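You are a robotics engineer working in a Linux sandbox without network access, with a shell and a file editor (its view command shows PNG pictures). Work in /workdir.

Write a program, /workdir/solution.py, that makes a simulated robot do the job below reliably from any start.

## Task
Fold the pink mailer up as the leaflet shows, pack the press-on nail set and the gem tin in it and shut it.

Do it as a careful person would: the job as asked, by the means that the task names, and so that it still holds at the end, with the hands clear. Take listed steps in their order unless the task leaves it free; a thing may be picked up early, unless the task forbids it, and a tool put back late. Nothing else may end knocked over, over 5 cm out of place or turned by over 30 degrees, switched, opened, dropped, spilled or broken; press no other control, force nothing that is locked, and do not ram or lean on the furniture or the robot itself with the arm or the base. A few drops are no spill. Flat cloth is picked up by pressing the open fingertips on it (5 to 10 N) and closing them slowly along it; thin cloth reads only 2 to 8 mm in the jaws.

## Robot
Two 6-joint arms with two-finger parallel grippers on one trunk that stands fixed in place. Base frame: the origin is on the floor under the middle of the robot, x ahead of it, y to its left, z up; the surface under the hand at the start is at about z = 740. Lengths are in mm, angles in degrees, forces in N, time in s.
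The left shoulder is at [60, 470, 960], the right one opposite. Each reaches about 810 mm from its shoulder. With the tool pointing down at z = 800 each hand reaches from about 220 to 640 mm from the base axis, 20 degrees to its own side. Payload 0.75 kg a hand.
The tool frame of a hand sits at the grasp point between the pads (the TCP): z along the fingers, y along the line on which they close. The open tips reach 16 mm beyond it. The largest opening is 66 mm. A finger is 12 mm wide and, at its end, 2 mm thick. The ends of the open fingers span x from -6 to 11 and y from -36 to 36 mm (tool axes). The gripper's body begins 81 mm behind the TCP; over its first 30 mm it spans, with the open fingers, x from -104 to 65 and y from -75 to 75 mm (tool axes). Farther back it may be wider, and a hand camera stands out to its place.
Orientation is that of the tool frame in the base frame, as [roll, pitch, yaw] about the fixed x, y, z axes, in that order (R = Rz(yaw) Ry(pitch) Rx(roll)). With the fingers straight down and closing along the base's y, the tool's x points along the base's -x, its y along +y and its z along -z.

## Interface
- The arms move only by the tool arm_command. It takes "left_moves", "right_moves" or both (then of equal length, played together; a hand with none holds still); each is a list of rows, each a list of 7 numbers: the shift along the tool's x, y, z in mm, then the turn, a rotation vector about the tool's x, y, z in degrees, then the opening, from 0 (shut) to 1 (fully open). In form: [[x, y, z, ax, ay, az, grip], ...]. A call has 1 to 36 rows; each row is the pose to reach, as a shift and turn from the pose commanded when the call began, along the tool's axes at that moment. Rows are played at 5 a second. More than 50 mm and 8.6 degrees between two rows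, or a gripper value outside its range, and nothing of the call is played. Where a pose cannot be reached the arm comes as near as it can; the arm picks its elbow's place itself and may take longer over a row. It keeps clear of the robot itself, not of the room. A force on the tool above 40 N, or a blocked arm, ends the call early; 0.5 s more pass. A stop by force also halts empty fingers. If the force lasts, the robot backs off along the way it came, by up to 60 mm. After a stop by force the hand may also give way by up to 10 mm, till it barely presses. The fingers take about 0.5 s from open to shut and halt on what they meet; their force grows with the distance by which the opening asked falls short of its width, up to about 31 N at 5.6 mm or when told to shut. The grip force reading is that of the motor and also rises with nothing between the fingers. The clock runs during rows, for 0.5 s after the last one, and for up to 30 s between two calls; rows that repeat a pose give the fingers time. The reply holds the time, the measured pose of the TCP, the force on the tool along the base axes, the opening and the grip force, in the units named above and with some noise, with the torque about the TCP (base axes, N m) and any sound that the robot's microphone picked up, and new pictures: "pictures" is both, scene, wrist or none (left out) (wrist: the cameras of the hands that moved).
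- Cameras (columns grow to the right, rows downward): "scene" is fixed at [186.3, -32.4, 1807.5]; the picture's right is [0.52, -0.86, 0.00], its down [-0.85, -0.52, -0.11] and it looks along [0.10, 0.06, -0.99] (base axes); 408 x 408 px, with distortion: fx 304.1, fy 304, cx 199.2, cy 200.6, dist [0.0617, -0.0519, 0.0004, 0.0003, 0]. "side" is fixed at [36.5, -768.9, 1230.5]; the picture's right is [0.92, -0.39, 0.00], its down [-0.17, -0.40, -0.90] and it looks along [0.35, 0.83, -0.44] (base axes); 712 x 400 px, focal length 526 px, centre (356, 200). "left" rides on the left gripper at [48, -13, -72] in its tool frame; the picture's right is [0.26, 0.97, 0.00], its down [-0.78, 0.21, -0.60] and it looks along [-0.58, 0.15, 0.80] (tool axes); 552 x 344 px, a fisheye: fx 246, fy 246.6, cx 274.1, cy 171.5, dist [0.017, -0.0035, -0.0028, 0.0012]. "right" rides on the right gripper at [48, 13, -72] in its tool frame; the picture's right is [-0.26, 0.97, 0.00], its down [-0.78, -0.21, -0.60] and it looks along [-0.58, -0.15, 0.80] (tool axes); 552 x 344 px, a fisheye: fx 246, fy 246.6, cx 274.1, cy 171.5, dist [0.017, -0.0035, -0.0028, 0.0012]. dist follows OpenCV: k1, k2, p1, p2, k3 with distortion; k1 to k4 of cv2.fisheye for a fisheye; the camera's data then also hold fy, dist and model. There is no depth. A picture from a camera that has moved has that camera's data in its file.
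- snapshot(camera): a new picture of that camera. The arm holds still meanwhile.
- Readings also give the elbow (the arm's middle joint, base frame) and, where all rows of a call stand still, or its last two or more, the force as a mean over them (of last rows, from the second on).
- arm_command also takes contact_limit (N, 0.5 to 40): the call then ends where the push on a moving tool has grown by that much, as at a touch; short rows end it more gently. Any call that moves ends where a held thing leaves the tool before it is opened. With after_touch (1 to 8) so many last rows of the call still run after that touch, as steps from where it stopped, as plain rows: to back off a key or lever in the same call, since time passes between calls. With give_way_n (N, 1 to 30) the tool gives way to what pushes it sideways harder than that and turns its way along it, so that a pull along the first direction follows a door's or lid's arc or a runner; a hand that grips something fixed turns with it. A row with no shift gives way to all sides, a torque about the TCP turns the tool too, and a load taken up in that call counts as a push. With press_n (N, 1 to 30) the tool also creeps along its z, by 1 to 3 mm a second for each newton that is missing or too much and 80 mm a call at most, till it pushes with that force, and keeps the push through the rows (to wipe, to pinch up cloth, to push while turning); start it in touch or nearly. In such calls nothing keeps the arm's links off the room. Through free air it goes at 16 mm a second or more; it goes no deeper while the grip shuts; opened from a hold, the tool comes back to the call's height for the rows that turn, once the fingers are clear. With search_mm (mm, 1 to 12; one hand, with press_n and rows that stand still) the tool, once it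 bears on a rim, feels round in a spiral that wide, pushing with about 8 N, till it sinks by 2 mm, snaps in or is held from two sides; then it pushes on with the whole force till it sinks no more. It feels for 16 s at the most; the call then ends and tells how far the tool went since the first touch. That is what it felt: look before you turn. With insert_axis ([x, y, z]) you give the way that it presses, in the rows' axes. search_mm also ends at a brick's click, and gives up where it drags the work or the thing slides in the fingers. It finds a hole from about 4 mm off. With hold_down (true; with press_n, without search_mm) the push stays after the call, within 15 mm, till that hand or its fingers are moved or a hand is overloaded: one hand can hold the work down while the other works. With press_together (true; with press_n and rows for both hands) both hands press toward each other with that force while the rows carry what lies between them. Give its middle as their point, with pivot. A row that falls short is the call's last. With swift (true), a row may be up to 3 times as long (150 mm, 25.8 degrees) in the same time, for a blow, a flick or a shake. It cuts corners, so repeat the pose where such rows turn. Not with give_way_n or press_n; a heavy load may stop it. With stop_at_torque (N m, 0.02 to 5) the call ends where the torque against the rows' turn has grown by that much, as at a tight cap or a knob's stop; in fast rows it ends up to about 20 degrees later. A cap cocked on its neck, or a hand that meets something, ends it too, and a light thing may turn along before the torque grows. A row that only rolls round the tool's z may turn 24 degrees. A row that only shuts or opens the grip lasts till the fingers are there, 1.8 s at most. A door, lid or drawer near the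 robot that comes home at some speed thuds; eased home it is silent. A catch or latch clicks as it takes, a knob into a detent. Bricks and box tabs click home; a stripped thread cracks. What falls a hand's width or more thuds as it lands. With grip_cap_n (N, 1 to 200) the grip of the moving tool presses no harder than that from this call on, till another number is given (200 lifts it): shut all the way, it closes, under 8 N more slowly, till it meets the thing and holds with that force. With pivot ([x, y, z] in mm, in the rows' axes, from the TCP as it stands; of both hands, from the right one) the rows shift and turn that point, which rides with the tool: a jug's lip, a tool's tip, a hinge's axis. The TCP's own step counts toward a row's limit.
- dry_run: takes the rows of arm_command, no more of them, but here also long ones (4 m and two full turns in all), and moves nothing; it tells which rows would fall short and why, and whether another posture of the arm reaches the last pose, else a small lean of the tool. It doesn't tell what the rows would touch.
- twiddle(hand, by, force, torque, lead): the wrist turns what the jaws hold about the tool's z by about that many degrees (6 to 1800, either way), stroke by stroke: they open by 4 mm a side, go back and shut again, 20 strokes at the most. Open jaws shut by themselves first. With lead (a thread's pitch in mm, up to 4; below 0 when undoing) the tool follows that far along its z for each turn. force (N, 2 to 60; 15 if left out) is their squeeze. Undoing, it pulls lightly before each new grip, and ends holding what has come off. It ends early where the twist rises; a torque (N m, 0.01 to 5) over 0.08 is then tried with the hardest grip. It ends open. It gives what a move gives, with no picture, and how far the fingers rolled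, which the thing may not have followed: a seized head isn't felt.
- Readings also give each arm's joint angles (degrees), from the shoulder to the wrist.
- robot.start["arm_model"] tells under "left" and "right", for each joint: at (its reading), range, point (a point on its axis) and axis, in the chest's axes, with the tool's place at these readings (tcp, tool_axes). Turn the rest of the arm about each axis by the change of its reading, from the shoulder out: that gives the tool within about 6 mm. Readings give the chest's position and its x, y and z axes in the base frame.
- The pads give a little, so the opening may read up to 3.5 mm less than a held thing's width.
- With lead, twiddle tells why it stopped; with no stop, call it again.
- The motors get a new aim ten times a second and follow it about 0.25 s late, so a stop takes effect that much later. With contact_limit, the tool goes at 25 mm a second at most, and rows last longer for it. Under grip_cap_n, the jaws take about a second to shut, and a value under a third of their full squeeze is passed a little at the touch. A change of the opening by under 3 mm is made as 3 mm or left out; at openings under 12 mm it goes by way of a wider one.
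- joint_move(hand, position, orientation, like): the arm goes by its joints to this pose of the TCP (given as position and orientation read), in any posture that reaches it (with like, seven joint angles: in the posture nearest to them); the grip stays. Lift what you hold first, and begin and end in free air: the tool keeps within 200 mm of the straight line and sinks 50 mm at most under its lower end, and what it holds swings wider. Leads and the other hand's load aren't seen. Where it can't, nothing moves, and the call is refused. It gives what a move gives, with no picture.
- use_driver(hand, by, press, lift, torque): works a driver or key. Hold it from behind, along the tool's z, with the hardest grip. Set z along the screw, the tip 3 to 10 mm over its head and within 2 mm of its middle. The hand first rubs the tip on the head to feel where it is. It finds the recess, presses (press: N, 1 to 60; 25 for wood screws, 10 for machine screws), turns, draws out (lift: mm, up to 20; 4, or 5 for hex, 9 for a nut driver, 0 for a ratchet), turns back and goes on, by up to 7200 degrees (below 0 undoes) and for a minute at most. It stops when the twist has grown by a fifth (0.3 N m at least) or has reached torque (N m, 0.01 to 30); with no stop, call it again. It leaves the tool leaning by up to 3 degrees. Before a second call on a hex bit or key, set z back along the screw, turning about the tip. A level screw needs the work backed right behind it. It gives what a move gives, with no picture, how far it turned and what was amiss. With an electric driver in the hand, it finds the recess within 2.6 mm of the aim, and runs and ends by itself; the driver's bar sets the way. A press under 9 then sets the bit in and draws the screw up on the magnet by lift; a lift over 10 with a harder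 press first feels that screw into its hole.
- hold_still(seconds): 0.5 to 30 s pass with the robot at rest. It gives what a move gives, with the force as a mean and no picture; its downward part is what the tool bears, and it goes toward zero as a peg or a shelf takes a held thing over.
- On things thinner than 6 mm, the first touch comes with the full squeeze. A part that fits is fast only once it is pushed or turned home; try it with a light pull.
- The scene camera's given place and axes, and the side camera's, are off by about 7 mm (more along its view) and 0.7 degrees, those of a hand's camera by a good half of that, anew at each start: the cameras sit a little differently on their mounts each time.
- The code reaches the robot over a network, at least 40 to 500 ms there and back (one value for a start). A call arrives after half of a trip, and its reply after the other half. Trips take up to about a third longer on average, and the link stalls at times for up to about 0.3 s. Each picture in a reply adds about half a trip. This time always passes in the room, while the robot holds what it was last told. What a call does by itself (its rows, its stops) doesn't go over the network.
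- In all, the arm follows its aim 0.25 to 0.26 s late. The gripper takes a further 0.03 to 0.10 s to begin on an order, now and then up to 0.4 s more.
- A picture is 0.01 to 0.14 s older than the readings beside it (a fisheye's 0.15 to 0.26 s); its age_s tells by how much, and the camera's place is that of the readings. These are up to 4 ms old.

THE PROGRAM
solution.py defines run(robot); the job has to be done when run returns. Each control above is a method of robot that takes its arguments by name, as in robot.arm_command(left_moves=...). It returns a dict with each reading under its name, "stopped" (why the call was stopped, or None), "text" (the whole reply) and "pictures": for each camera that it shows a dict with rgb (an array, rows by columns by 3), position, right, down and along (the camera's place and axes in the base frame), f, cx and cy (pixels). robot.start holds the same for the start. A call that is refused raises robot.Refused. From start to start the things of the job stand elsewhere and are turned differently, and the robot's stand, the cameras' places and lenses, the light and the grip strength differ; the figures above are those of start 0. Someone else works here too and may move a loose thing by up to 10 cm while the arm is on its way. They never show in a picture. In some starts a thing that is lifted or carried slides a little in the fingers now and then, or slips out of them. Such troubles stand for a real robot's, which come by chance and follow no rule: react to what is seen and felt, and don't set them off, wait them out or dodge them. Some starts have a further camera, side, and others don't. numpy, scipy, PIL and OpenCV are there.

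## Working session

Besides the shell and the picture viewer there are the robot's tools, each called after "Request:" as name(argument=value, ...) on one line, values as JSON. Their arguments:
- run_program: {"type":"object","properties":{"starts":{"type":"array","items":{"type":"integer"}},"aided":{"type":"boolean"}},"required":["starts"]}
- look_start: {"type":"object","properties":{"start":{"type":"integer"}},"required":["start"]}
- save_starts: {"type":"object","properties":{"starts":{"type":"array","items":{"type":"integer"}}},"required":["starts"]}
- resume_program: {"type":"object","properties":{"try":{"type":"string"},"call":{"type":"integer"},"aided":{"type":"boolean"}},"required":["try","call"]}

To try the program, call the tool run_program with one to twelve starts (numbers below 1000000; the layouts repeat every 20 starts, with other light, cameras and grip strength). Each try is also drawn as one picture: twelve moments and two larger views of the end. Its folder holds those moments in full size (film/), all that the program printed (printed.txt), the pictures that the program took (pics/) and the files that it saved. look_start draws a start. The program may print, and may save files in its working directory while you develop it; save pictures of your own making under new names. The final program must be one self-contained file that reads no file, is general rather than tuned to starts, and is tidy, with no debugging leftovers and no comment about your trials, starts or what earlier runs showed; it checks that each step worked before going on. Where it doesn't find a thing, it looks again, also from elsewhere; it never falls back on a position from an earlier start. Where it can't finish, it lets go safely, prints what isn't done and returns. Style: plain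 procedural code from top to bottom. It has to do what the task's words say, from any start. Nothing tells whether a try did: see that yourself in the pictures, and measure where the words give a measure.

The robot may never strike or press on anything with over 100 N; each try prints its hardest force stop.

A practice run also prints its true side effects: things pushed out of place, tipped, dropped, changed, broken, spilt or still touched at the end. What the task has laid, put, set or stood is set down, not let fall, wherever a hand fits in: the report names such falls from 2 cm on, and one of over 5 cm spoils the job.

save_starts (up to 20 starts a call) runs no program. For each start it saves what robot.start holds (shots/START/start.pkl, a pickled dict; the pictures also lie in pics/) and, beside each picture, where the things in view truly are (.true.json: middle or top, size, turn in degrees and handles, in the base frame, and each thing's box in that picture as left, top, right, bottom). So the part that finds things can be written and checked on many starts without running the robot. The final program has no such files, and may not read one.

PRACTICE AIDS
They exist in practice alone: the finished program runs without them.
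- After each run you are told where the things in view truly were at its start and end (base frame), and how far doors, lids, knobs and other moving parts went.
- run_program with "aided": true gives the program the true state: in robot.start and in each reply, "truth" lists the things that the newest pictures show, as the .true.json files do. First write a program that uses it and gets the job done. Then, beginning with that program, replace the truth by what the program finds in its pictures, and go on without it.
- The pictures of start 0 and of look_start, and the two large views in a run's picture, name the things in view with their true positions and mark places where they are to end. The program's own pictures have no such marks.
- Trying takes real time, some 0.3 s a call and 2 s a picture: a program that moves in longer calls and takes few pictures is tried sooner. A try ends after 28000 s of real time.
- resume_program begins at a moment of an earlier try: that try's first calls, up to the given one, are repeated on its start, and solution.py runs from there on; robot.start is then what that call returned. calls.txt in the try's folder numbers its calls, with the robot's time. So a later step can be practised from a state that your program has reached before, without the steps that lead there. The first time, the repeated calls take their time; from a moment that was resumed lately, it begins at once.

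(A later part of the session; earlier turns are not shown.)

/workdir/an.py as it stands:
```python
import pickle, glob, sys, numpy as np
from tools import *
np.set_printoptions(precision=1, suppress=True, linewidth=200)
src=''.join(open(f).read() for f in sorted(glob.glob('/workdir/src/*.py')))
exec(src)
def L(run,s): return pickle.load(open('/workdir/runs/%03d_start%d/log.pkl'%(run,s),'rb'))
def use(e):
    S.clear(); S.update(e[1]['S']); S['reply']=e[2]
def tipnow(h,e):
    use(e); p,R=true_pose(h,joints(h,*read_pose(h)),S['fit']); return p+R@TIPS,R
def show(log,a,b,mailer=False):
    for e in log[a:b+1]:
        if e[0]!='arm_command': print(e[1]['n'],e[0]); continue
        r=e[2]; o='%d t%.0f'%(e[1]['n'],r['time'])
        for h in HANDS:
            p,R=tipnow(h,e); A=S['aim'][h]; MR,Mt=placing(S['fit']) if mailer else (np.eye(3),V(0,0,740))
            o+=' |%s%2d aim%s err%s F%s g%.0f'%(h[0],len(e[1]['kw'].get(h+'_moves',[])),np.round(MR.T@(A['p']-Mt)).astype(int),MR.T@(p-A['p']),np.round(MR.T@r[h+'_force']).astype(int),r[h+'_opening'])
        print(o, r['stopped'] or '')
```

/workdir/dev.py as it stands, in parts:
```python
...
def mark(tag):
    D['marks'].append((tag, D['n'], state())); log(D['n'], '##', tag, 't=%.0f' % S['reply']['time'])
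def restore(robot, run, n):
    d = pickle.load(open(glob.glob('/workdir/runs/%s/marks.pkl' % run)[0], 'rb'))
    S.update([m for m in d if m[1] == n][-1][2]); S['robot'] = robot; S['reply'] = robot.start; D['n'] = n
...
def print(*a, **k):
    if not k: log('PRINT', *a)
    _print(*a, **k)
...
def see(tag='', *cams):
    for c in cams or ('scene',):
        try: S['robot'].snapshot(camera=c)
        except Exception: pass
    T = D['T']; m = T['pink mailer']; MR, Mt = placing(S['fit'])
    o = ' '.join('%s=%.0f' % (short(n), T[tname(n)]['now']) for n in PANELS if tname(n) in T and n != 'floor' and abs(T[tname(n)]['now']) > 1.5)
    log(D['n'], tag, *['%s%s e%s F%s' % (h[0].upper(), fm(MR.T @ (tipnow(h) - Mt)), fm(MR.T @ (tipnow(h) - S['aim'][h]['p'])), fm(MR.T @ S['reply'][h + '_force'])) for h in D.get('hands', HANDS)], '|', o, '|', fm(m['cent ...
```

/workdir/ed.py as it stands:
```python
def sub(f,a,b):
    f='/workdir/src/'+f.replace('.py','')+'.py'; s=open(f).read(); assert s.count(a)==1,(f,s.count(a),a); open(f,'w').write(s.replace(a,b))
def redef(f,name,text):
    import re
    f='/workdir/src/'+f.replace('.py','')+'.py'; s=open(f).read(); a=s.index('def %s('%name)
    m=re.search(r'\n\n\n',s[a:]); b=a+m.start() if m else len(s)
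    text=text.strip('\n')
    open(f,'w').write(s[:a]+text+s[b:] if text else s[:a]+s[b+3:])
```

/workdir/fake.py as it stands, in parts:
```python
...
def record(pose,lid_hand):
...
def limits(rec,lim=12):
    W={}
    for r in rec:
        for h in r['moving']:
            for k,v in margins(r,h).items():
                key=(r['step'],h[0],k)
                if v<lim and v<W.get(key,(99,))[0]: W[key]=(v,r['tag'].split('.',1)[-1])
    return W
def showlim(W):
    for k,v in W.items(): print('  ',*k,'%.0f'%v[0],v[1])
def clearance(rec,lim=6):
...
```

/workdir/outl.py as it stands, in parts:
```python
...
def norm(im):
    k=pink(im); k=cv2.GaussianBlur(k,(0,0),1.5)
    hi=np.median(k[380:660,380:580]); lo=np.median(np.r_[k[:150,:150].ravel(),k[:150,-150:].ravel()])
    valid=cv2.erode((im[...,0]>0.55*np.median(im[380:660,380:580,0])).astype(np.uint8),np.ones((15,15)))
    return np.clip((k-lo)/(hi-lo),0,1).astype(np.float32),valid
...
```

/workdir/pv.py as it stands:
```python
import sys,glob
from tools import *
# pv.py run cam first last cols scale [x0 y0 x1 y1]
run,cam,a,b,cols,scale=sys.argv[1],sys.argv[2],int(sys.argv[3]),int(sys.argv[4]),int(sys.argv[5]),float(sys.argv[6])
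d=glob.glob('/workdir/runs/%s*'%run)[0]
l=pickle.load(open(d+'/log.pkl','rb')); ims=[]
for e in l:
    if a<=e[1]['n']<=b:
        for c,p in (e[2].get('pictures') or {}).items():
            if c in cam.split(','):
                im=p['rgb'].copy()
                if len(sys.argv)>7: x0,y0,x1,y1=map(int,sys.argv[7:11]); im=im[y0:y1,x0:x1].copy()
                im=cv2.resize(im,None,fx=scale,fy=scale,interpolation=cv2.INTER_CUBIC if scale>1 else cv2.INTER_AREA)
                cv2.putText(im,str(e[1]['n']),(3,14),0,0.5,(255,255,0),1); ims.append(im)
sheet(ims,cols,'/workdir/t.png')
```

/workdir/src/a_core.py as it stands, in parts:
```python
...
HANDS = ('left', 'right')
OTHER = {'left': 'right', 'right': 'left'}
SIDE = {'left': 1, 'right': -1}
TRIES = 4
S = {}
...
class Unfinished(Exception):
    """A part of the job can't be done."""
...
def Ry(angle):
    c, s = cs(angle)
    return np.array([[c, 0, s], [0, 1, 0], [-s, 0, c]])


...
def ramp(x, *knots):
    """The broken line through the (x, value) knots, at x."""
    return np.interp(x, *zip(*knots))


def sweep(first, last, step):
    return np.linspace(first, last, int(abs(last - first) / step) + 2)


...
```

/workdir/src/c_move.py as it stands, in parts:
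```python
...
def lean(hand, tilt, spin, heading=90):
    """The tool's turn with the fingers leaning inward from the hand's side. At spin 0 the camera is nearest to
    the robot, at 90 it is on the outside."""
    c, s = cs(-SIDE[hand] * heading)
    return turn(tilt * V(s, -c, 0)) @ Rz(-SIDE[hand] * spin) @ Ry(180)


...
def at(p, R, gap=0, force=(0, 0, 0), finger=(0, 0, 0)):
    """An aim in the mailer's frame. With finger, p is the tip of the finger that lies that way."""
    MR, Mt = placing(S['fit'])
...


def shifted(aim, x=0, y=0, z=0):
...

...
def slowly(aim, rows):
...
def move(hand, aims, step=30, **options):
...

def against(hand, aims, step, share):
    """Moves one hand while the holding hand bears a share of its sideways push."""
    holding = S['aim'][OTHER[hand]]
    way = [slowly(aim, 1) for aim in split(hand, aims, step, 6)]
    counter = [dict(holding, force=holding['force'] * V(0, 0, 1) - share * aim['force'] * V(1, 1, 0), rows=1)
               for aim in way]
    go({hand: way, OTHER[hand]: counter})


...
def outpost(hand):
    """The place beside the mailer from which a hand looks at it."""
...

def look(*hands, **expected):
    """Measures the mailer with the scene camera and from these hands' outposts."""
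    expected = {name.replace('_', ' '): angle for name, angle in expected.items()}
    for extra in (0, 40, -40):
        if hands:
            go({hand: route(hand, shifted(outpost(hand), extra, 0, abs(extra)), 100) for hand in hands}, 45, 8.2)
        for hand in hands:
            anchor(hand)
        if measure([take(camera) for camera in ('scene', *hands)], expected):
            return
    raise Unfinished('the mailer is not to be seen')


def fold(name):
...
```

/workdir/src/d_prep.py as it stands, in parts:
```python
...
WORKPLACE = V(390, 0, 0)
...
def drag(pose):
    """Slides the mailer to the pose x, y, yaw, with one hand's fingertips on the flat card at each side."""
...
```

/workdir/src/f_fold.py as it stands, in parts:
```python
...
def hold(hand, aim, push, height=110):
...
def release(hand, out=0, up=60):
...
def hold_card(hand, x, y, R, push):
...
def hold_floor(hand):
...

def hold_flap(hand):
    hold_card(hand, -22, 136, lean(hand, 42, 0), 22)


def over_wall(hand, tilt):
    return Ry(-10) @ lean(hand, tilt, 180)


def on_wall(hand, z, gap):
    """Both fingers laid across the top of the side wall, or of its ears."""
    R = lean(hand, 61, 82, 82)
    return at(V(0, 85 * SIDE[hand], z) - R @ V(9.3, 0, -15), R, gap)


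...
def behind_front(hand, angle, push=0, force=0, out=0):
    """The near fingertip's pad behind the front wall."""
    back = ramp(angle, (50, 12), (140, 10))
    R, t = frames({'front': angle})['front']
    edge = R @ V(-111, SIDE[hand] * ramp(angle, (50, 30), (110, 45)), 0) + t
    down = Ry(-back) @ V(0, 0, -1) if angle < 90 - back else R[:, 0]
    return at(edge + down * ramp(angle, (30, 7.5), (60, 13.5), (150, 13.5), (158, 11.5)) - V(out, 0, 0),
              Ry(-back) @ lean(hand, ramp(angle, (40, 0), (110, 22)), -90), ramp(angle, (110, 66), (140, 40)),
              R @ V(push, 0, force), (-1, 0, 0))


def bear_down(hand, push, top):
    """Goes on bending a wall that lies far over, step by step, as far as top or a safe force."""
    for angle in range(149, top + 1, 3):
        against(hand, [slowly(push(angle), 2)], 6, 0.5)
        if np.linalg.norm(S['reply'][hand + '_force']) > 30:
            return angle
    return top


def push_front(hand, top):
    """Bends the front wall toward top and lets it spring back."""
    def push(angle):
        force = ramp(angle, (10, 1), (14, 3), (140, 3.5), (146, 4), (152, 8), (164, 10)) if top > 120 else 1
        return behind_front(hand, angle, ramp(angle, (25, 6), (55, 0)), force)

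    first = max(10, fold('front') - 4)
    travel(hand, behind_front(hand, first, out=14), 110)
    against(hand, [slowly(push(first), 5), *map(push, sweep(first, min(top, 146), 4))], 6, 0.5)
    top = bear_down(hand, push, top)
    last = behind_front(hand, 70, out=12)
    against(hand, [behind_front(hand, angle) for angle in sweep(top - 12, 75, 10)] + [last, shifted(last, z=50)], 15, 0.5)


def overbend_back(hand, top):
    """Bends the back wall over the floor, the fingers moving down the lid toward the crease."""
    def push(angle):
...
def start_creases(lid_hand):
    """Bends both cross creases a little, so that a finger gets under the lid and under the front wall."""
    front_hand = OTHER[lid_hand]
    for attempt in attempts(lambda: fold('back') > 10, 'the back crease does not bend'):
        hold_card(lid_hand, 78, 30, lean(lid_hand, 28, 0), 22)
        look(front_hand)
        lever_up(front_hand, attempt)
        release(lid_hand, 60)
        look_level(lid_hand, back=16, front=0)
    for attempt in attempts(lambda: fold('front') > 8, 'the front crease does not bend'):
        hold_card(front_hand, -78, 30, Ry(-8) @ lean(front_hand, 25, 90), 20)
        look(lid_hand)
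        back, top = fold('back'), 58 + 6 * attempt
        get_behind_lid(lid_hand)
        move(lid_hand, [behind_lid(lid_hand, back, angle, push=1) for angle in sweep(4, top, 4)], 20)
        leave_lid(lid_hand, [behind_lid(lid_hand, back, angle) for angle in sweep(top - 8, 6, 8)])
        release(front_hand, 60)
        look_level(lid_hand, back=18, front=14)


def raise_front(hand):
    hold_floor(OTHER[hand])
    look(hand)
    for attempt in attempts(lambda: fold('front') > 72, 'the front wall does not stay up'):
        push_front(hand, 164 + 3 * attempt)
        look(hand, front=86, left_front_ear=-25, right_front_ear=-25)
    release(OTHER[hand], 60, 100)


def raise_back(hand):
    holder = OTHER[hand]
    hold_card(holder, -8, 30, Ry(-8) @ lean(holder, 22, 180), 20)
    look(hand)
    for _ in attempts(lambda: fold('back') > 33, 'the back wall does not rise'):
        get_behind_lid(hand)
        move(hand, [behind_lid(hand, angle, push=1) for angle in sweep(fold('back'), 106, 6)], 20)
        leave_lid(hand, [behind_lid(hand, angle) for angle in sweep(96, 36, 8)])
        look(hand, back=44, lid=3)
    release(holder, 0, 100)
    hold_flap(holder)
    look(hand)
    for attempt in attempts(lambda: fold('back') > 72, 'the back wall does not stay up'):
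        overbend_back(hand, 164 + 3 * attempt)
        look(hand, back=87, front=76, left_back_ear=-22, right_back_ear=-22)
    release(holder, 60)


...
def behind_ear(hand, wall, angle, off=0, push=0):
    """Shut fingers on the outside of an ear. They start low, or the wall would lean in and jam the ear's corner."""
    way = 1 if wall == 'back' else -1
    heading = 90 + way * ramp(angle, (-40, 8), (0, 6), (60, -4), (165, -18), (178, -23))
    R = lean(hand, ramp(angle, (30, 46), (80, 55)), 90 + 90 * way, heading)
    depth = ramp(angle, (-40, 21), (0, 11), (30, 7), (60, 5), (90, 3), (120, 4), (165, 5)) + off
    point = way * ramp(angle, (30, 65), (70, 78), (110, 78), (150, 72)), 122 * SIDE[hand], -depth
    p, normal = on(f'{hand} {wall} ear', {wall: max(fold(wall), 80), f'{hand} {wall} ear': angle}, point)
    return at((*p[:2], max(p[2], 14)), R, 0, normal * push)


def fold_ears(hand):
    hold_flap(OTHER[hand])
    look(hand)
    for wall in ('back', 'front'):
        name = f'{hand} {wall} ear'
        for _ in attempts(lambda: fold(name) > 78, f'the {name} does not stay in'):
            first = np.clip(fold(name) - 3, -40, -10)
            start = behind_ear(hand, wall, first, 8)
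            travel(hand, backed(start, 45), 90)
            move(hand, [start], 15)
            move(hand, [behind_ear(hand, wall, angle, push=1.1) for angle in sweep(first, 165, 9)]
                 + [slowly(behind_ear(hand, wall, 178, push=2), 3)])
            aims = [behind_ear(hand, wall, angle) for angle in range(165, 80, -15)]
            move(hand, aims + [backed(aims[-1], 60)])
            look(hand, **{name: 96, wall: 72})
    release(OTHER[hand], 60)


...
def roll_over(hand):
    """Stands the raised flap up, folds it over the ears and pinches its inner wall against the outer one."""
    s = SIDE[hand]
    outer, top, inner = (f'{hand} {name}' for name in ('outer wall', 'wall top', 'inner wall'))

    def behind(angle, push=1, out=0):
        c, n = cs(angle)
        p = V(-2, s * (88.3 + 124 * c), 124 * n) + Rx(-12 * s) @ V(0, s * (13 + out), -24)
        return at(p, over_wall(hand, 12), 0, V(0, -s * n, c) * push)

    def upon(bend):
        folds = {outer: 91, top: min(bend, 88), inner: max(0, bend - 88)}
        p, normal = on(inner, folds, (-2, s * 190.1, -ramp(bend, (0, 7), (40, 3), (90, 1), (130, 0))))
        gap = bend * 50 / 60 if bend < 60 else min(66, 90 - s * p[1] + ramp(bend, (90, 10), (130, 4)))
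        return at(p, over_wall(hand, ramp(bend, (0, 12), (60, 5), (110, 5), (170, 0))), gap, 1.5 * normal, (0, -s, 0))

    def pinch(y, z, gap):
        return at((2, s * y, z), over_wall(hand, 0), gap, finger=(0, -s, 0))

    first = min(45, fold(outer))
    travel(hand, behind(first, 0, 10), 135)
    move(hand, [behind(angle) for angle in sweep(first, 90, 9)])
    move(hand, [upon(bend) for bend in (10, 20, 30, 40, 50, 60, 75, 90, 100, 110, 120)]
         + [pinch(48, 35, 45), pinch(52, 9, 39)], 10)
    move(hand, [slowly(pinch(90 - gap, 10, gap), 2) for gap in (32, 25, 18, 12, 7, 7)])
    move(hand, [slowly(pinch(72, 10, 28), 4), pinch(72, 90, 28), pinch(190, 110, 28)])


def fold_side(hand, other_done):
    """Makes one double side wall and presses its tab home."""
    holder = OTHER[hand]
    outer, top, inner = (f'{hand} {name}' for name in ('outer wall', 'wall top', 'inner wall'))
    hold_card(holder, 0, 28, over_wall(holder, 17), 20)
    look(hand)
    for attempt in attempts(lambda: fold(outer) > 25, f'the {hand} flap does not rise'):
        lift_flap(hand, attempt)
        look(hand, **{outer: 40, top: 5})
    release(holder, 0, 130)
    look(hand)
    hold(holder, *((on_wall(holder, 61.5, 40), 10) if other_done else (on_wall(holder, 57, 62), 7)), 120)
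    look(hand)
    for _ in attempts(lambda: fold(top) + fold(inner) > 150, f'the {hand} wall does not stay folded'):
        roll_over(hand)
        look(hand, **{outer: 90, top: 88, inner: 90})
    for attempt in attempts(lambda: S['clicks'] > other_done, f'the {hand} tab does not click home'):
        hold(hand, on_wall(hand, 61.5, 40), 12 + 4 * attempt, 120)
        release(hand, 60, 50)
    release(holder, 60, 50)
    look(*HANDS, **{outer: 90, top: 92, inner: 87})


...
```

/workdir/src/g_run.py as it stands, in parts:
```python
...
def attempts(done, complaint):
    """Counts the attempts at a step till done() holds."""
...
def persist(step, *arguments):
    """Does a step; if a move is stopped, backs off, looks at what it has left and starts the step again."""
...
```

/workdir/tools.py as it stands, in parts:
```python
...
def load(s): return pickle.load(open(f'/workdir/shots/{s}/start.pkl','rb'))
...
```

```bash
cd /workdir; python3 - <<'E'
from ed import *
redef('g_run','attempts','''def attempts(done, complaint, passable=None):
    """Counts the attempts at a step till done() holds; after the last one, passable() will do."""
    for attempt in range(TRIES):
        if done():
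            return
        yield attempt
    if not (passable or done)():
        raise Unfinished(complaint)
''')
sub('c_move','''def against(hand''','''def dwell(seconds):
    S['reply'] = S['robot'].hold_still(seconds=seconds)


def against(hand''')
redef('f_fold','bear_down','''def bear_down(hand, push, top):
    """Goes on bending a wall that lies far over, as far as top or a safe force, and lets the crease set."""
    for angle in range(149, top + 1, 3):
        against(hand, [slowly(push(angle), 2)], 6, 0.5)
        if np.linalg.norm(S['reply'][hand + '_force']) > 30:
            break
    dwell(12)
    return angle
''')
sub('f_fold',"    top = bear_down(hand, push, top)\n","    if top > 146:\n        top = bear_down(hand, push, top)\n")
sub('f_fold',"attempts(lambda: fold('front') > 72, 'the front wall does not stay up')","attempts(lambda: fold('front') > 87, 'the front wall does not stay up', lambda: fold('front') > 78)")
sub('f_fold',"attempts(lambda: fold('back') > 72, 'the back wall does not stay up')","attempts(lambda: fold('back') > 87, 'the back wall does not stay up', lambda: fold('back') > 78)")
sub('f_fold',"slowly(behind_ear(hand, wall, 178, push=2), 3)])\n","slowly(behind_ear(hand, wall, 180, push=2), 3)])\n            dwell(4)\n")
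sub('f_fold',"lambda: fold(name) > 78, f'the {name} does not stay in')","lambda: fold(name) > 88, f'the {name} does not stay in', lambda: fold(name) > 75)")
sub('f_fold',"ramp(bend, (0, 12), (60, 5), (110, 5), (170, 0))","ramp(bend, (0, 12), (60, 6))")
sub('f_fold','''    def pinch(y, z, gap):
        return at((2, s * y, z), over_wall(hand, 0), gap, finger=(0, -s, 0))
''','''    def pinch(y, z, gap, push=0):
        return at((2, s * y, z), over_wall(hand, ramp(y, (52, 5), (78, 0))), gap, (0, 0, -push), (0, -s, 0))
''')
sub('f_fold','''pinch(52, 9, 39)], 10)
    move(hand, [slowly(pinch(90 - gap, 10, gap), 2) for gap in (32, 25, 18, 12, 7, 7)])
    move(hand, [slowly(pinch(72, 10, 28), 4), pinch(72, 90, 28), pinch(190, 110, 28)])
''','''pinch(52, 12, 39)], 10)
    move(hand, [slowly(pinch(90 - gap, 15, gap), 2) for gap in (32, 25, 18, 12, 7, 7)])
    see('pinched','scene',OTHER[hand])
    move(hand, [slowly(pinch(83, 10, 7, 13), 6)])
    see('pushed','scene',OTHER[hand])
    dwell(4)
    opened = dict(pinch(85, 14, 0), gap=60)
    move(hand, [slowly(pinch(83, 12, 7), 2), slowly(opened, 5)])
    see('opened','scene',OTHER[hand])
    move(hand, [shifted(opened, z=95), shifted(opened, 0, 110 * s, 105)])
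''')
sub('f_fold','''    hold(holder, *((on_wall(holder, 61.5, 40), 10) if other_done else (on_wall(holder, 57, 62), 7)), 120)
''','''    astride = at((0, -88 * SIDE[hand], 4), over_wall(holder, -1), 66)
    hold(holder, *((on_wall(holder, 61.5, 40), 12) if other_done else (astride, 20)), 120)
''')
sub('f_fold','"""Both fingers laid across the top of the side wall, or of its ears."""','"""Both fingers laid across the top of the side wall."""')
E
cat > x2.py <<'E'
def main(robot):
    restore(robot,'053_start11',136); lid_hand=S['lid hand']
    persist(raise_front, OTHER[lid_hand])
    persist(raise_back, lid_hand)
    persist(drag, WORKPLACE)
    for hand in HANDS: persist(fold_ears, hand)
    persist(stand_upright, lid_hand)
    mark('side'); fold_side('left', False)
    mark('side'); fold_side('right', True)
    mark('end')
E
./mk x2.py; python3 -c "
import pickle
print([(m[0],m[1]) for m in pickle.load(open('runs/053_start11/marks.pkl','rb'))])"
```

```text
[('lay_out ', 0), ('start_creases right', 103), ('raise_front left', 136), ('raise_back right', 156), ('drag [390.   0.   0.]', 192), ('fold_ears left', 199), ('fold_ears right', 221), ('stand_upright right', 244)]
```

Request:
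resume_program(try="053_start11", call=136, aided=true)

```text
start 11: the program ran to its end; ended at 802 s after 169 calls; force stops 1, the hardest at 40 N; side effects: order box is still touched; order box left inner is still touched; picture: runs/071_start11/film.png
truly, at the start (base frame, mm): pink mailer middle [355.0, -54.0, 741.0], turned -56.0 degrees; press-on nail set middle [300.0, -265.0, 748.0], turned 140.0 degrees; pink mailer inside top [358.0, -52.0, 743.0], turned -56.0 degrees; gem tin middle [278.0, 295.0, 748.0], turned -71.0 degrees; pink mailer left back ear middle [361.0, 79.0, 741.0], turned to 0.0 degrees (shut 90.0, open 0.0); pink mailer left inner wall middle [252.0, 97.0, 741.0], turned to -0.0 degrees (shut 90.0, open 0.0); pink mailer left wall top middle [270.0, 70.0, 741.0], turned to -0.0 degrees (shut 90.0, open 0.0); pink mailer left outer wall middle [289.0, 43.0, 741.0], turned to -0.0 degrees (shut 90.0, open 0.0); pink mailer left lid wing middle [433.0, 117.0, 741.0], turned to 0.0 degrees (shut 90.0, open 0.0); pink mailer right front ear middle [349.0, -188.0, 741.0], turned to -0.0 degrees (shut 90.0, open 0.0); pink mailer right outer wall middle [421.0, -152.0, 741.0], turned to -0.0 degrees (shut 90.0, open 0.0); pink mailer right wall top middle [440.0, -179.0, 741.0], turned to -0.0 degrees (shut 90.0, open 0.0); pink mailer right inner wall middle [458.0, -206.0, 741.0], turned to -0.0 degrees (shut 90.0, open 0.0); pink mailer back wall middle [422.0, -9.0, 741.0], turned to -0.0 degrees (shut 90.0, open 0.0); pink mailer left front ear middle [229.0, -10.0, 741.0], turned to -0.0 degrees (shut 90.0, open 0.0); pink mailer front wall middle [288.0, -100.0, 741.0], turned to 0.0 degrees (shut 90.0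, open 0.0)
truly, at the end (base frame, mm): pink mailer middle [449.0, -5.0, 741.0], turned -89.0 degrees; press-on nail set middle [317.0, -359.0, 748.0], turned 137.0 degrees; pink mailer inside top [453.0, -5.0, 743.0], turned -89.0 degrees; gem tin middle [278.0, 295.0, 748.0], turned -71.0 degrees; pink mailer left inner wall middle [447.0, 73.0, 800.0], turned to 63.9 degrees (shut 90.0, open 0.0); pink mailer right back ear middle [479.0, -85.0, 769.0], turned to 100.1 degrees (shut 90.0, open 0.0); pink mailer right outer wall middle [451.0, -123.0, 742.0], turned to 0.5 degrees (shut 90.0, open 0.0); pink mailer right front ear middle [397.0, -113.0, 770.0], turned to -3.0 degrees (shut 90.0, open 0.0); pink mailer left wall top middle [447.0, 103.0, 799.0], turned to 52.6 degrees (shut 90.0, open 0.0); pink mailer left front ear middle [409.0, 62.0, 770.0], turned to 142.3 degrees (shut 90.0, open 0.0); pink mailer right wall top middle [451.0, -155.0, 742.0], turned to 0.4 degrees (shut 90.0, open 0.0); pink mailer left back ear middle [477.0, 73.0, 769.0], turned to 110.2 degrees (shut 90.0, open 0.0); pink mailer left outer wall middle [447.0, 95.0, 769.0], turned to 68.6 degrees (shut 90.0, open 0.0); pink mailer left lid wing middle [492.0, 95.0, 850.0], turned to 4.9 degrees (shut 90.0, open 0.0); pink mailer lid middle [496.0, -4.0, 850.0], turned to 1.7 degrees (shut 90.0, open 0.0); pink mailer front wall middle [396.0, -6.0, 771.0], turned to 88.4 degrees (shut 90.0, open 0.0)
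truly, parts that move: pink mailer left back ear turns from 90 (shut) to 0 (open) degrees: 0 at the start, -78 to 172 on the way, 110.2 at the end; pink mailer left inner wall turns from 90 (shut) to 0 (open) degrees: -0 at the start, -0 to 115 on the way, 63.9 at the end; pink mailer left wall top turns from 90 (shut) to 0 (open) degrees: -0 at the start, -0 to 71.1 on the way, 52.6 at the end; pink mailer left outer wall turns from 90 (shut) to 0 (open) degrees: -0 at the start, -0.1 to 90.3 on the way, 68.6 at the end; pink mailer left lid wing turns from 90 (shut) to 0 (open) degrees: 0 at the start, -0.2 to 4.9 on the way, 4.9 at the end; pink mailer right front ear turns from 90 (shut) to 0 (open) degrees: -0 at the start, -28.8 to -0 on the way, -3 at the end; pink mailer right outer wall turns from 90 (shut) to 0 (open) degrees: -0 at the start, -0.1 to 3 on the way, 0.5 at the end; pink mailer right wall top turns from 90 (shut) to 0 (open) degrees: -0 at the start, -0.1 to 0.4 on the way, 0.4 at the end
```

```bash
cd /workdir; ./lg 071
```

```text
== 071_start11
136 ## raise_front left t=337
141 see sl (393 -10 -6)e(-2.2 1.3 0.5) d0.01
154 see sl (394 -11 -8)e(-3.1 1.2 0.4) f=88/87 lfe=-12/-13 rfe=-14/-13 d0.01
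155 ## raise_back right t=396
160 see sr (395 -10 -8)e(-2.3 1.6 0.4) d0.00
167 see sr (396 -8 -6)e(-2.1 1.5 -0.3) b=40/41 l=5/3 d0.00
174 see sr (396 -9 -6)e(-1.9 1.2 -0.3) d0.00
189 see sr (396 -9 -7)e(-1.9 1.0 0.4) f=64/63 b=100/100 lbe=-20/-44 rbe=-43/-44 d0.01
190 ## drag [390.   0.   0.] t=486
197 see slr (392 -2 -1)e(-2.4 0.9 -0.1) lbe=-21/-44 d0.01
197 ## fold_ears left t=501
202 see sl (391 -2 -1)e(-2.8 0.7 -0.3) lbe=-21/-44 d0.01
212 see sl (391 -2 -1)e(-2.7 0.9 -0.2) b=80/81 lbe=94/100 d0.01
220 see sl (398 -4 -4)e(-3.0 2.2 0.4) f=64/63 lfe=96/101 lbe=94/100 d0.01
221 ## fold_ears right t=582
226 see sr (399 -4 -4)e(-2.1 2.4 0.5) lbe=95/100 d0.00
236 see sr (399 -4 -4)e(-1.6 2.2 0.4) b=76/76 lbe=97/100 rbe=92/100 d0.00
244 see sr (432 6 9)e(-2.0 1.4 0.6) f=84/80 rfe=96/-3 rbe=92/100 d0.00
245 ## stand_upright right t=665
250 see sr (432 6 9)e(-1.8 1.3 0.7) rfe=96/-3 rbe=92/100 d0.00
261 see sr (431 5 8)e(-2.6 1.5 0.2) f=81/80 b=90/92 rfe=96/-3 rbe=92/100 d0.00
262 ## side t=707
267 see sl (432 5 8)e(-2.3 1.4 0.3) rfe=96/-3 rbe=92/100 d0.02
276 see sl (439 1 5)e(-2.2 1.8 0.8) low=27/54 lwt=13/23 liw=0/4 rfe=96/-3 rbe=92/100 d0.02
280 see sl (440 2 5)e(-1.5 2.4 0.8) low=27/54 liw=0/4 rfe=96/-3 rbe=93/100 d0.01
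285 see sl (439 2 5)e(-1.5 2.1 0.8) low=27/54 liw=0/4 rfe=96/-3 rbe=93/100 d0.01
291 pinched L(-1 80 16) e(-3 -7 1) F(7 -12 1) R(4 -93 2) e(4 -5 -2) F(1 -1 21) | f=80 b=80 l=3 lfe=90 lbe=90 low=90 lwt=66 liw=114 lwi=5 rfe=-3 rbe=100 | (448 -5 741) 1.0
294 pushed L(-1 80 14) e(-3 -7 4) F(3 -6 15) R(4 -93 2) e(4 -5 -2) F(-0 -1 21) | f=80 b=80 l=3 lfe=90 lbe=90 low=90 lwt=65 liw=115 lwi=5 rfe=-3 rbe=100 | (448 -5 741) 1.0
298 opened L(-3 84 13) e(-5 -1 -1) F(-5 7 0) R(4 -93 2) e(4 -5 -2) F(0 -1 22) | f=80 b=80 l=3 lfe=89 lbe=89 low=88 lwt=58 liw=98 lwi=5 rfe=-3 rbe=100 | (448 -5 741) 1.0
302 see sl (447 -3 2)e(-0.6 2.3 0.6) lfe=99/87 lbe=102/89 low=50/88 lwt=37/38 liw=71/68 lwi=0/5 rfe=96/-3 rbe=94/100 d0.02
305 STOP row 17 (left hand): the force at 40 N 
n main
    mark('side'); fold_side('left', False)
  File "solution.py", line 1180, in fold_side
    roll_over(hand)
  File "solution.py", line 1152, in roll_over
    move(hand, [upon(bend) for bend in (10, 20, 30, 40, 50, 60, 75, 90, 100, 110, 120)]
         + [pinch(48, 35, 45), pinch(52, 12, 39)], 10)
  File "solution.py", line 563, in move
    go({hand: aims}, step, **options)
  File "solution.py", line 549, in go
    raise Stopped(reply['stopped'] or 'out of reach')
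<run_path>.Stopped: row 17 (left hand): the force at 40 N 
```

```bash
cd /workdir; python3 - <<'E'
from an import *
l=L(71,11)
def sh(a,b):
    i=[k for k,e in enumerate(l) if e[1]['n']==a][0]; show(l,i,i+b-a,True)
sh(175,186); sh(213,217); sh(237,241)
E
python3 pv.py 071 right,left 244 267 3 0.9
```

```text
175 t445 |l 0 aim[-22 136   4] err[ 0.8  0.6 -2.9] F[-1  3 22] g0 |r12 aim[ 197 -143   93] err[-1.4  1.8 -0.3] F[-9 -4  4] g0 
176 t447 |l 0 aim[-22 136   4] err[ 0.8  0.6 -2.9] F[ 0  2 22] g0 |r 6 aim[197 -58  93] err[-2.1  2.3 -2.9] F[-12  -7   2] g0 
177 t454 |l 0 aim[-22 136   4] err[ 1.   0.5 -2.9] F[-2  2 21] g0 |r33 aim[  3 -50  49] err[-3.5  2.9  2.2] F[-6 -7  7] g0 
178 t456 |l 0 aim[-22 136   4] err[ 1.   0.5 -2.9] F[-2  2 20] g0 |r 3 aim[  0 -50  39] err[-4.6  3.2  4.4] F[ 6  1 16] g0 
179 t456 |l 2 aim[-22 136   4] err[ 1.   0.7 -2.9] F[-8  2 20] g0 |r 2 aim[ -2 -50  37] err[-4.6  3.2  5. ] F[ 8  0 17] g0 
180 t458 |l 2 aim[-22 136   4] err[ 1.1  0.6 -3. ] F[-9  2 21] g0 |r 2 aim[ -4 -50  34] err[-3.7  3.1  6.3] F[ 9 -1 19] g0 
181 t459 |l 2 aim[-22 136   4] err[ 1.1  0.6 -3. ] F[-7  2 23] g0 |r 2 aim[ -5 -50  31] err[-3.3  3.   7.3] F[ 8  0 19] g0 
182 t460 |l 2 aim[-22 136   4] err[ 1.1  0.6 -3. ] F[-6  3 23] g0 |r 2 aim[ -7 -50  28] err[-3.   3.2  8. ] F[ 7 -1 22] g0 
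183 t461 |l 2 aim[-22 136   4] err[ 1.2  0.6 -3. ] F[-7  3 23] g0 |r 2 aim[ -8 -50  25] err[-2.8  2.9  8.9] F[ 7  0 24] g0 
184 t462 |l 2 aim[-22 136   4] err[ 1.3  0.5 -3. ] F[-3  3 22] g0 |r 2 aim[ -9 -50  22] err[-3.   3.1  9.4] F[ 3 -4 26] g0 
185 hold_still
186 t479 |l 0 aim[-22 136   4] err[ 1.3  0.3 -2.9] F[-9  4 23] g0 |r22 aim[ 109 -158  162] err[-0.5 -0.2 -1.5] F[ 8  4 -4] g0 
213 t560 |l25 aim[-88 148  45] err[-0.7  0.7  1.2] F[-5  5  4] g0 |r 0 aim[ -22 -136    4] err[-0.2 -0.9 -3.4] F[-3 -1 19] g0 
214 t562 |l 3 aim[-84 116  14] err[0.6 0.8 2.3] F[-5  6  6] g0 |r 0 aim[ -22 -136    4] err[ 0.5 -1.5 -3.3] F[-3 -2 19] g0 
215 t567 |l24 aim[-49  48  23] err[-1.3 -0.4  2.1] F[-6  7  6] g0 |r 0 aim[ -22 -136    4] err[ 0.9 -1.7 -3.3] F[-3 -3 20] g0 
216 hold_still
217 t574 |l 8 aim[-13 138  68] err[ 0.7 -0.1  1. ] F[ 7 -4 -7] g0 |r 0 aim[ -22 -136    4] err[ 1.  -1.7 -3.3] F[-2 -2 21] g0 
237 t642 |l 0 aim[-23 136   4] err[ 0.5  0.3 -2.8] F[-3  3 22] g0 |r20 aim[ -89 -148   45] err[1.4 2.2 4.4] F[-3 -4  5] g0 
238 t643 |l 0 aim[-23 136   4] err[ 2.3  1.9 -2.8] F[-4  4 22] g0 |r 3 aim[ -85 -116   14] err[-4.4 -0.   2.7] F[ -8 -13  12] g0 
239 t649 |l 0 aim[-23 136   4] err[ 4.7  3.9 -2.8] F[-4  5 22] g0 |r24 aim[-49 -48  23] err[-5.8  2.2  0.2] F[-6 -6  5] g0 
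240 hold_still
241 t656 |l 0 aim[-23 136   4] err[ 4.7  3.8 -2.8] F[-3  5 22] g0 |r 9 aim[ -13 -138   68] err[-0.5  0.2  0.3] F[ 5  4 -6] g0 
```

View /workdir/t.png

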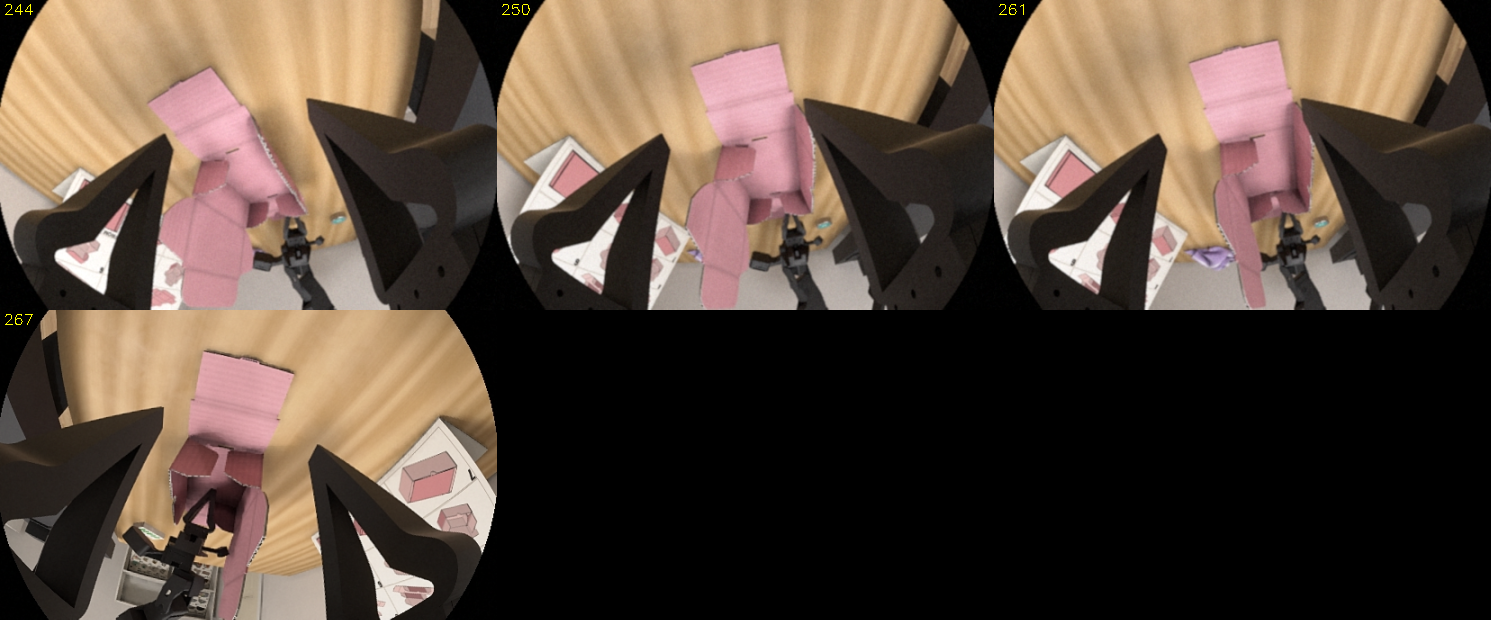

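```bash
cd /workdir; python3 - <<'E'
from ed import *
sub('f_fold','''def hold_flap(hand):
    hold_card(hand, -22, 136,''','''def hold_flap(hand, x=-22):
    hold_card(hand, x, 136,''')
sub('f_fold',"return Ry(-10) @ lean(hand, tilt, 180)","return Ry(-16) @ lean(hand, tilt, 180)")
sub('f_fold',"back = ramp(angle, (50, 12), (140, 10))","back = ramp(angle, (50, 12), (140, 18))")
sub('f_fold',"(150, 13.5), (158, 11.5))","(140, 13.5), (152, 10))")
sub('f_fold',"ramp(angle, (110, 66), (140, 40))","ramp(angle, (90, 66), (120, 30))")
redef('f_fold','raise_front','''def raise_front(hand):
    hold_floor(OTHER[hand])
    look(hand)
    for attempt in attempts(lambda: fold('front') > 35, 'the front wall does not rise'):
        push_front(hand, 110 + 3 * attempt)
        look(hand, front=48)
    release(OTHER[hand], 60, 100)


def set_front(hand):
    """Bends the front wall over till it stays upright; this comes after the back wall, whose lid pushes it down."""
    hold_flap(OTHER[hand], 25)
    look(hand)
    for attempt in attempts(lambda: fold('front') > 90, 'the front wall does not stay up', lambda: fold('front') > 80):
        push_front(hand, 164 + 3 * attempt)
        look(hand, front=89, left_front_ear=-20, right_front_ear=-20)
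    release(OTHER[hand], 60, 100)
''')
sub('f_fold','''attempts(lambda: fold('back') > 87, 'the back wall does not stay up', lambda: fold('back') > 78):
        overbend_back(hand, 164 + 3 * attempt)
        look(hand, back=87, front=76, left_back_ear=-22, right_back_ear=-22)''','''attempts(lambda: fold('back') > 90, 'the back wall does not stay up', lambda: fold('back') > 80):
        overbend_back(hand, 161 + 3 * attempt)
        look(hand, back=94, front=45, left_back_ear=-35, right_back_ear=-35)''')
sub('f_fold',"(110, 78), (150, 72))","(110, 78), (150, 66))")
sub('f_fold',"start = behind_ear(hand, wall, first, 8)","start = behind_ear(hand, wall, first, ramp(fold(wall), (55, 30), (80, 8)))")
sub('f_fold',"look(hand, **{name: 96, wall: 72})","look(hand, ahead=55 if wall == 'front' else -55, **{name: 96, wall: 72})")
sub('f_fold',"attempts(lambda: fold(name) > 88, f'the {name} does not stay in', lambda: fold(name) > 75)","attempts(lambda: fold(name) > 75, f'the {name} does not stay in')")
sub('f_fold',"    last = behind_front(hand, 70, out=12)\n    against(hand, [behind_front(hand, angle) for angle in sweep(top - 12, 75, 10)] + [last, shifted(last, z=50)], 15, 0.5)",
"    rest = 40 if 100 < top < 130 else 70\n    last = behind_front(hand, rest, out=12)\n    against(hand, [behind_front(hand, angle) for angle in sweep(top - 12, rest, 10)] + [last, shifted(last, z=60)], 15, 0.5)")
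sub('c_move',"def look(*hands, **expected):","def look(*hands, ahead=0, **expected):")
sub('c_move',"shifted(outpost(hand), extra, 0, abs(extra))","shifted(outpost(hand), ahead + extra, 0, abs(extra))")
sub('g_run',"        persist(drag, WORKPLACE)\n","        persist(set_front, OTHER[lid_hand])\n        persist(drag, WORKPLACE)\n")
E
cat > fk.py <<'E'
from fake import *
import fake
fake.see=lambda *a:None; fake.dwell=lambda s:None
import sys
def bear(hand,push,top):
    fake.against(hand,[push(a) for a in range(149,159,3)],6,0.5); return 158
fake.bear_down=bear
real=fake.attempts
def att(done,c,passable=None):
    yield 0
fake.attempts=att
fake.drag=lambda p: fake.S['fit'].update(zip(('x','y','yaw'),p))
fake.drag.__name__='drag'
for pose,lh in (((385,0,0),'right'),((375,-30,-8),'right')):
    rec=record(pose,lh); print(pose); W=limits(rec,10); showlim(W)
    if pose[1]==0: print('clear'); showlim(clearance(rec,4))
E
python3 fk.py
```

```text
(385, 0, 0)
   start_creases r r q2 -37 get_behind_lid
   start_creases r r reach -6 get_behind_lid
   raise_back r r q2 -31 get_behind_lid
   raise_back r r reach -4 get_behind_lid
clear
   fold_ears l l table -4 fold_ears
   fold_ears r r table -2 fold_ears
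   fold_side l F r fin/front 0 hold_card.hold.travel
   fold_side l F hands 12 roll_over
   fold_side r T l fin/front 0 hold_card.hold.travel
   fold_wing r l fin/left wing 1 hold.travel
(375, -30, -8)
   raise_front l l stand 7 push_front.travel
```

```bash
cd /workdir; python3 - <<'E'
from ed import *
sub('f_fold',"ramp(angle, (30, 46), (80, 55))","ramp(angle, (30, 46), (80, 55), (115, 55), (150, 48))")
sub('f_fold',"hold_card(holder, 0, 28, over_wall(holder, 17), 20)","hold_card(holder, 10, 28, over_wall(holder, 17), 20)")
sub('f_fold',"astride = at((0, -88","astride = at((10, -88")
sub('f_fold',"at((2, s * y, z), over_wall","at((3, s * y, z), over_wall")
E
python3 fk.py | sed -n '/clear/,/(375/p'
cat > x2.py <<'E'
def main(robot):
    restore(robot,'053_start11',136); lid_hand=S['lid hand']
    persist(raise_front, OTHER[lid_hand])
    persist(raise_back, lid_hand)
    persist(set_front, OTHER[lid_hand])
    persist(drag, WORKPLACE)
    for hand in HANDS: persist(fold_ears, hand)
    persist(stand_upright, lid_hand)
    mark('side'); fold_side('left', False)
    mark('side'); fold_side('right', True)
    mark('end')
E
./mk x2.py
```

```text
clear
   fold_ears l l table 8 fold_ears
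   fold_ears r r table 13 fold_ears
   fold_side l F hands 13 roll_over
   fold_wing r l fin/left wing 1 hold.travel
(375, -30, -8)
```

Request:
resume_program(try="053_start11", call=136, aided=true)

```text
start 11: the program ran to its end; ended at 643 s after 104 calls; force stops 0; side effects: order box right side is still touched; picture: runs/072_start11/film.png
truly, at the start (base frame, mm): pink mailer middle [355.0, -54.0, 741.0], turned -56.0 degrees; press-on nail set middle [300.0, -265.0, 748.0], turned 140.0 degrees; pink mailer inside top [358.0, -52.0, 743.0], turned -56.0 degrees; gem tin middle [278.0, 295.0, 748.0], turned -71.0 degrees; pink mailer left back ear middle [361.0, 79.0, 741.0], turned to 0.0 degrees (shut 90.0, open 0.0); pink mailer left inner wall middle [252.0, 97.0, 741.0], turned to -0.0 degrees (shut 90.0, open 0.0); pink mailer left wall top middle [270.0, 70.0, 741.0], turned to -0.0 degrees (shut 90.0, open 0.0); pink mailer left outer wall middle [289.0, 43.0, 741.0], turned to -0.0 degrees (shut 90.0, open 0.0); pink mailer left lid wing middle [433.0, 117.0, 741.0], turned to 0.0 degrees (shut 90.0, open 0.0); pink mailer right front ear middle [349.0, -188.0, 741.0], turned to -0.0 degrees (shut 90.0, open 0.0); pink mailer right outer wall middle [421.0, -152.0, 741.0], turned to -0.0 degrees (shut 90.0, open 0.0); pink mailer right wall top middle [440.0, -179.0, 741.0], turned to -0.0 degrees (shut 90.0, open 0.0); pink mailer right inner wall middle [458.0, -206.0, 741.0], turned to -0.0 degrees (shut 90.0, open 0.0); pink mailer back wall middle [422.0, -9.0, 741.0], turned to -0.0 degrees (shut 90.0, open 0.0); pink mailer left front ear middle [229.0, -10.0, 741.0], turned to -0.0 degrees (shut 90.0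, open 0.0); pink mailer front wall middle [288.0, -100.0, 741.0], turned to 0.0 degrees (shut 90.0, open 0.0)
truly, at the end (base frame, mm): pink mailer middle [500.0, -41.0, 742.0], turned -140.0 degrees; press-on nail set middle [317.0, -359.0, 748.0], turned 137.0 degrees; pink mailer inside top [503.0, -44.0, 743.0], turned -140.0 degrees; gem tin middle [278.0, 295.0, 748.0], turned -71.0 degrees; pink mailer right wall top middle [385.0, -138.0, 742.0], turned to 1.4 degrees (shut 90.0, open 0.0); pink mailer right outer wall middle [410.0, -117.0, 741.0], turned to -0.1 degrees (shut 90.0, open 0.0); pink mailer right inner wall middle [360.0, -158.0, 742.0], turned to 0.1 degrees (shut 90.0, open 0.0); pink mailer right back ear middle [464.0, -155.0, 771.0], turned to -44.0 degrees (shut 90.0, open 0.0); pink mailer right lid wing middle [446.0, -130.0, 849.0], turned to 0.1 degrees (shut 90.0, open 0.0); pink mailer right front ear middle [373.0, -56.0, 762.0], turned to 0.1 degrees (shut 90.0, open 0.0); pink mailer back wall middle [531.0, -78.0, 771.0], turned to 97.2 degrees (shut 90.0, open 0.0); pink mailer lid middle [522.0, -66.0, 849.0], turned to 5.4 degrees (shut 90.0, open 0.0); pink mailer front wall middle [455.0, 14.0, 763.0], turned to 47.6 degrees (shut 90.0, open 0.0); pink mailer tuck flap middle [511.0, -53.0, 922.0], turned to 1.2 degrees (shut 90.0, open 0.0); pink mailer left front ear middle [537.0, 82.0, 762.0], turned to 0.0 degrees (shut 90.0, open 0.0); pink mailer left back ear middle [619.0, -25.0, 771.0], turned to -44.0 degrees (shut 90.0, open 0.0)
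truly, parts that move: pink mailer left back ear turns from 90 (shut) to 0 (open) degrees: 0 at the start, -77.5 to 0 on the way, -44 at the end; pink mailer left inner wall turns from 90 (shut) to 0 (open) degrees: -0 at the start, -0 to -0 on the way, -0 at the end; pink mailer left wall top turns from 90 (shut) to 0 (open) degrees: -0 at the start, -0 to 0.5 on the way, 0.4 at the end; pink mailer left outer wall turns from 90 (shut) to 0 (open) degrees: -0 at the start, -0.1 to 0.6 on the way, 0 at the end; pink mailer left lid wing turns from 90 (shut) to 0 (open) degrees: 0 at the start, -0.3 to 0 on the way, -0.3 at the end; pink mailer right front ear turns from 90 (shut) to 0 (open) degrees: -0 at the start, -0 to 0.1 on the way, 0.1 at the end; pink mailer right outer wall turns from 90 (shut) to 0 (open) degrees: -0 at the start, -0.1 to 0.7 on the way, -0.1 at the end; pink mailer right wall top turns from 90 (shut) to 0 (open) degrees: -0 at the start, -0.1 to 1.6 on the way, 1.4 at the end
```

```bash
cd /workdir; ./lg 072
```

```text
== 072_start11
136 ## raise_front left t=337
141 see sl (393 -10 -6)e(-2.3 1.1 0.6) d0.01
148 see sl (393 -10 -7)e(-2.2 1.3 0.5) f=48/48 d0.01
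149 ## raise_back right t=375
154 see sr (393 -9 -6)e(-1.7 1.8 0.5) d0.00
161 see sr (393 -7 -5)e(-1.7 1.6 0.6) b=40/41 l=4/2 d0.00
168 see sr (393 -8 -5)e(-2.0 1.4 0.6) d0.00
182 see sr (392 -8 -6)e(-1.6 2.0 -0.2) f=35/36 b=100/100 lbe=-43/-44 rbe=-42/-44 d0.01
183 ## set_front left t=464
188 see sl (392 -9 -6)e(-1.7 1.0 -0.2) d0.01
202 see sl (432 -9 -22)e(-3.1 1.8 -0.1) f=49/48 b=94/98 l=12/6 lfe=-0/0 lbe=-52/-44 rfe=-0/0 d0.01
216 LOST sl (432 -9 -22)e(-38.1 12.8 13.9) f=89/48 b=94/98 l=12/6 lfe=-20/0 lbe=-52/-44 rfe=-20/0 d0.33
219 see sl (467 -20 -36)e(-2.9 1.9 -0.3) f=49/48 l=9/6 lfe=-0/0 lbe=-49/-44 rfe=-0/0 d0.01
234 LOST sl (467 -20 -36)e(-32.9 20.9 13.7) f=89/48 l=9/5 lfe=-20/0 lbe=-49/-44 rfe=-20/0 d0.26
237 LOST sl (467 -20 -36)e(-32.9 20.9 13.7) f=89/48 l=9/5 lfe=-20/0 lbe=-49/-44 rfe=-20/0 d0.27
240 LOST sl (467 -20 -36)e(-32.9 20.9 13.7) f=89/48 l=9/5 lfe=-20/0 lbe=-49/-44 rfe=-20/0 d0.23
ack (most recent call last):
  File "solution.py", line 1417, in run
    try: (globals().get('main') or real_run)(spy)
  File "solution.py", line 1454, in main
    persist(set_front, OTHER[lid_hand])
  File "solution.py", line 1421, in _persist
    mark(step.__name__ + ' ' + ' '.join(map(str, a))); return real_persist(step, *a)
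  File "solution.py", line 1329, in persist
    return step(*arguments)
  File "solution.py", line 1055, in set_front
    look(hand, front=89, left_front_ear=-20, right_front_ear=-20)
  File "solution.py", line 620, in look
    raise Unfinished('the mailer is not to be seen')
<run_path>.Unfinished: the mailer is not to be seen
```

```bash
cd /workdir; python3 - <<'E'
from an import *
l=L(72,11)
def sh(a,b):
    i=[k for k,e in enumerate(l) if e[1]['n']==a][0]; show(l,i,i+b-a,True)
sh(189,200)
E
python3 pv.py 072 scene,left 187 203 2 1.2
```

```text
189 t484 |l36 aim[-83  30  30] err[-2.3  3.7 78.5] F[-5 11  0] g66 |r 0 aim[  25 -135    4] err[-0.8  0.4 -3.2] F[-2 -1 20] g0 
190 t485 |l 2 aim[-83  30  30] err[0.4 1.2 1.4] F[ 1 -3  3] g66 |r 0 aim[  25 -135    4] err[-0.8  0.4 -3.2] F[-2 -1 20] g0 
191 t492 |l35 aim[ 2 45 34] err[-2.7  3.9 -4.9] F[-11   9   4] g29 |r35 aim[  25 -135    4] err[ 0.4  0.6 -3.1] F[-2  1 18] g0 
192 t493 |l 2 aim[ 4 45 32] err[-2.9  5.9 -7. ] F[-11   7   4] g29 |r 2 aim[  25 -135    4] err[ 0.5  0.6 -3. ] F[ 1  0 17] g0 
193 t494 |l 2 aim[ 6 45 31] err[ -2.3   7.6 -10.1] F[-10   8   4] g29 |r 2 aim[  25 -135    4] err[ 0.6  0.6 -3. ] F[-1 -1 18] g0 
194 t495 |l 2 aim[ 7 45 28] err[ -2.5   7.7 -10. ] F[-12   8   3] g29 |r 2 aim[  25 -135    4] err[ 0.7  0.7 -3.1] F[ 1  1 20] g0 
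195 t496 |l 2 aim[ 8 45 26] err[ -3.1   8.7 -10.4] F[-9  5  4] g29 |r 2 aim[  25 -135    4] err[ 0.7  0.7 -3.1] F[ 1  0 20] g0 
196 t497 |l 2 aim[ 9 45 24] err[ -2.7   9.5 -12.6] F[-9  7  4] g29 |r 2 aim[  25 -135    4] err[ 0.6  0.6 -3.1] F[-2  0 19] g0 
197 t498 |l 2 aim[10 45 21] err[ -3.2   9.4 -12.8] F[-7  5  4] g29 |r 2 aim[  25 -135    4] err[ 0.6  0.6 -3.1] F[-2  0 20] g0 
198 hold_still
199 t515 |l19 aim[-50  35 111] err[-2.3  1.5 -2.6] F[-1  1 -6] g66 |r19 aim[  25 -135    4] err[ 0.8  0.6 -3.1] F[-2  0 22] g0 
200 t523 |l34 aim[  0 240 135] err[-2.1  0.1 -0.6] F[-10   2   0] g66 |r 0 aim[  25 -135    4] err[ 0.8  0.6 -3.1] F[-1  0 21] g0 
```

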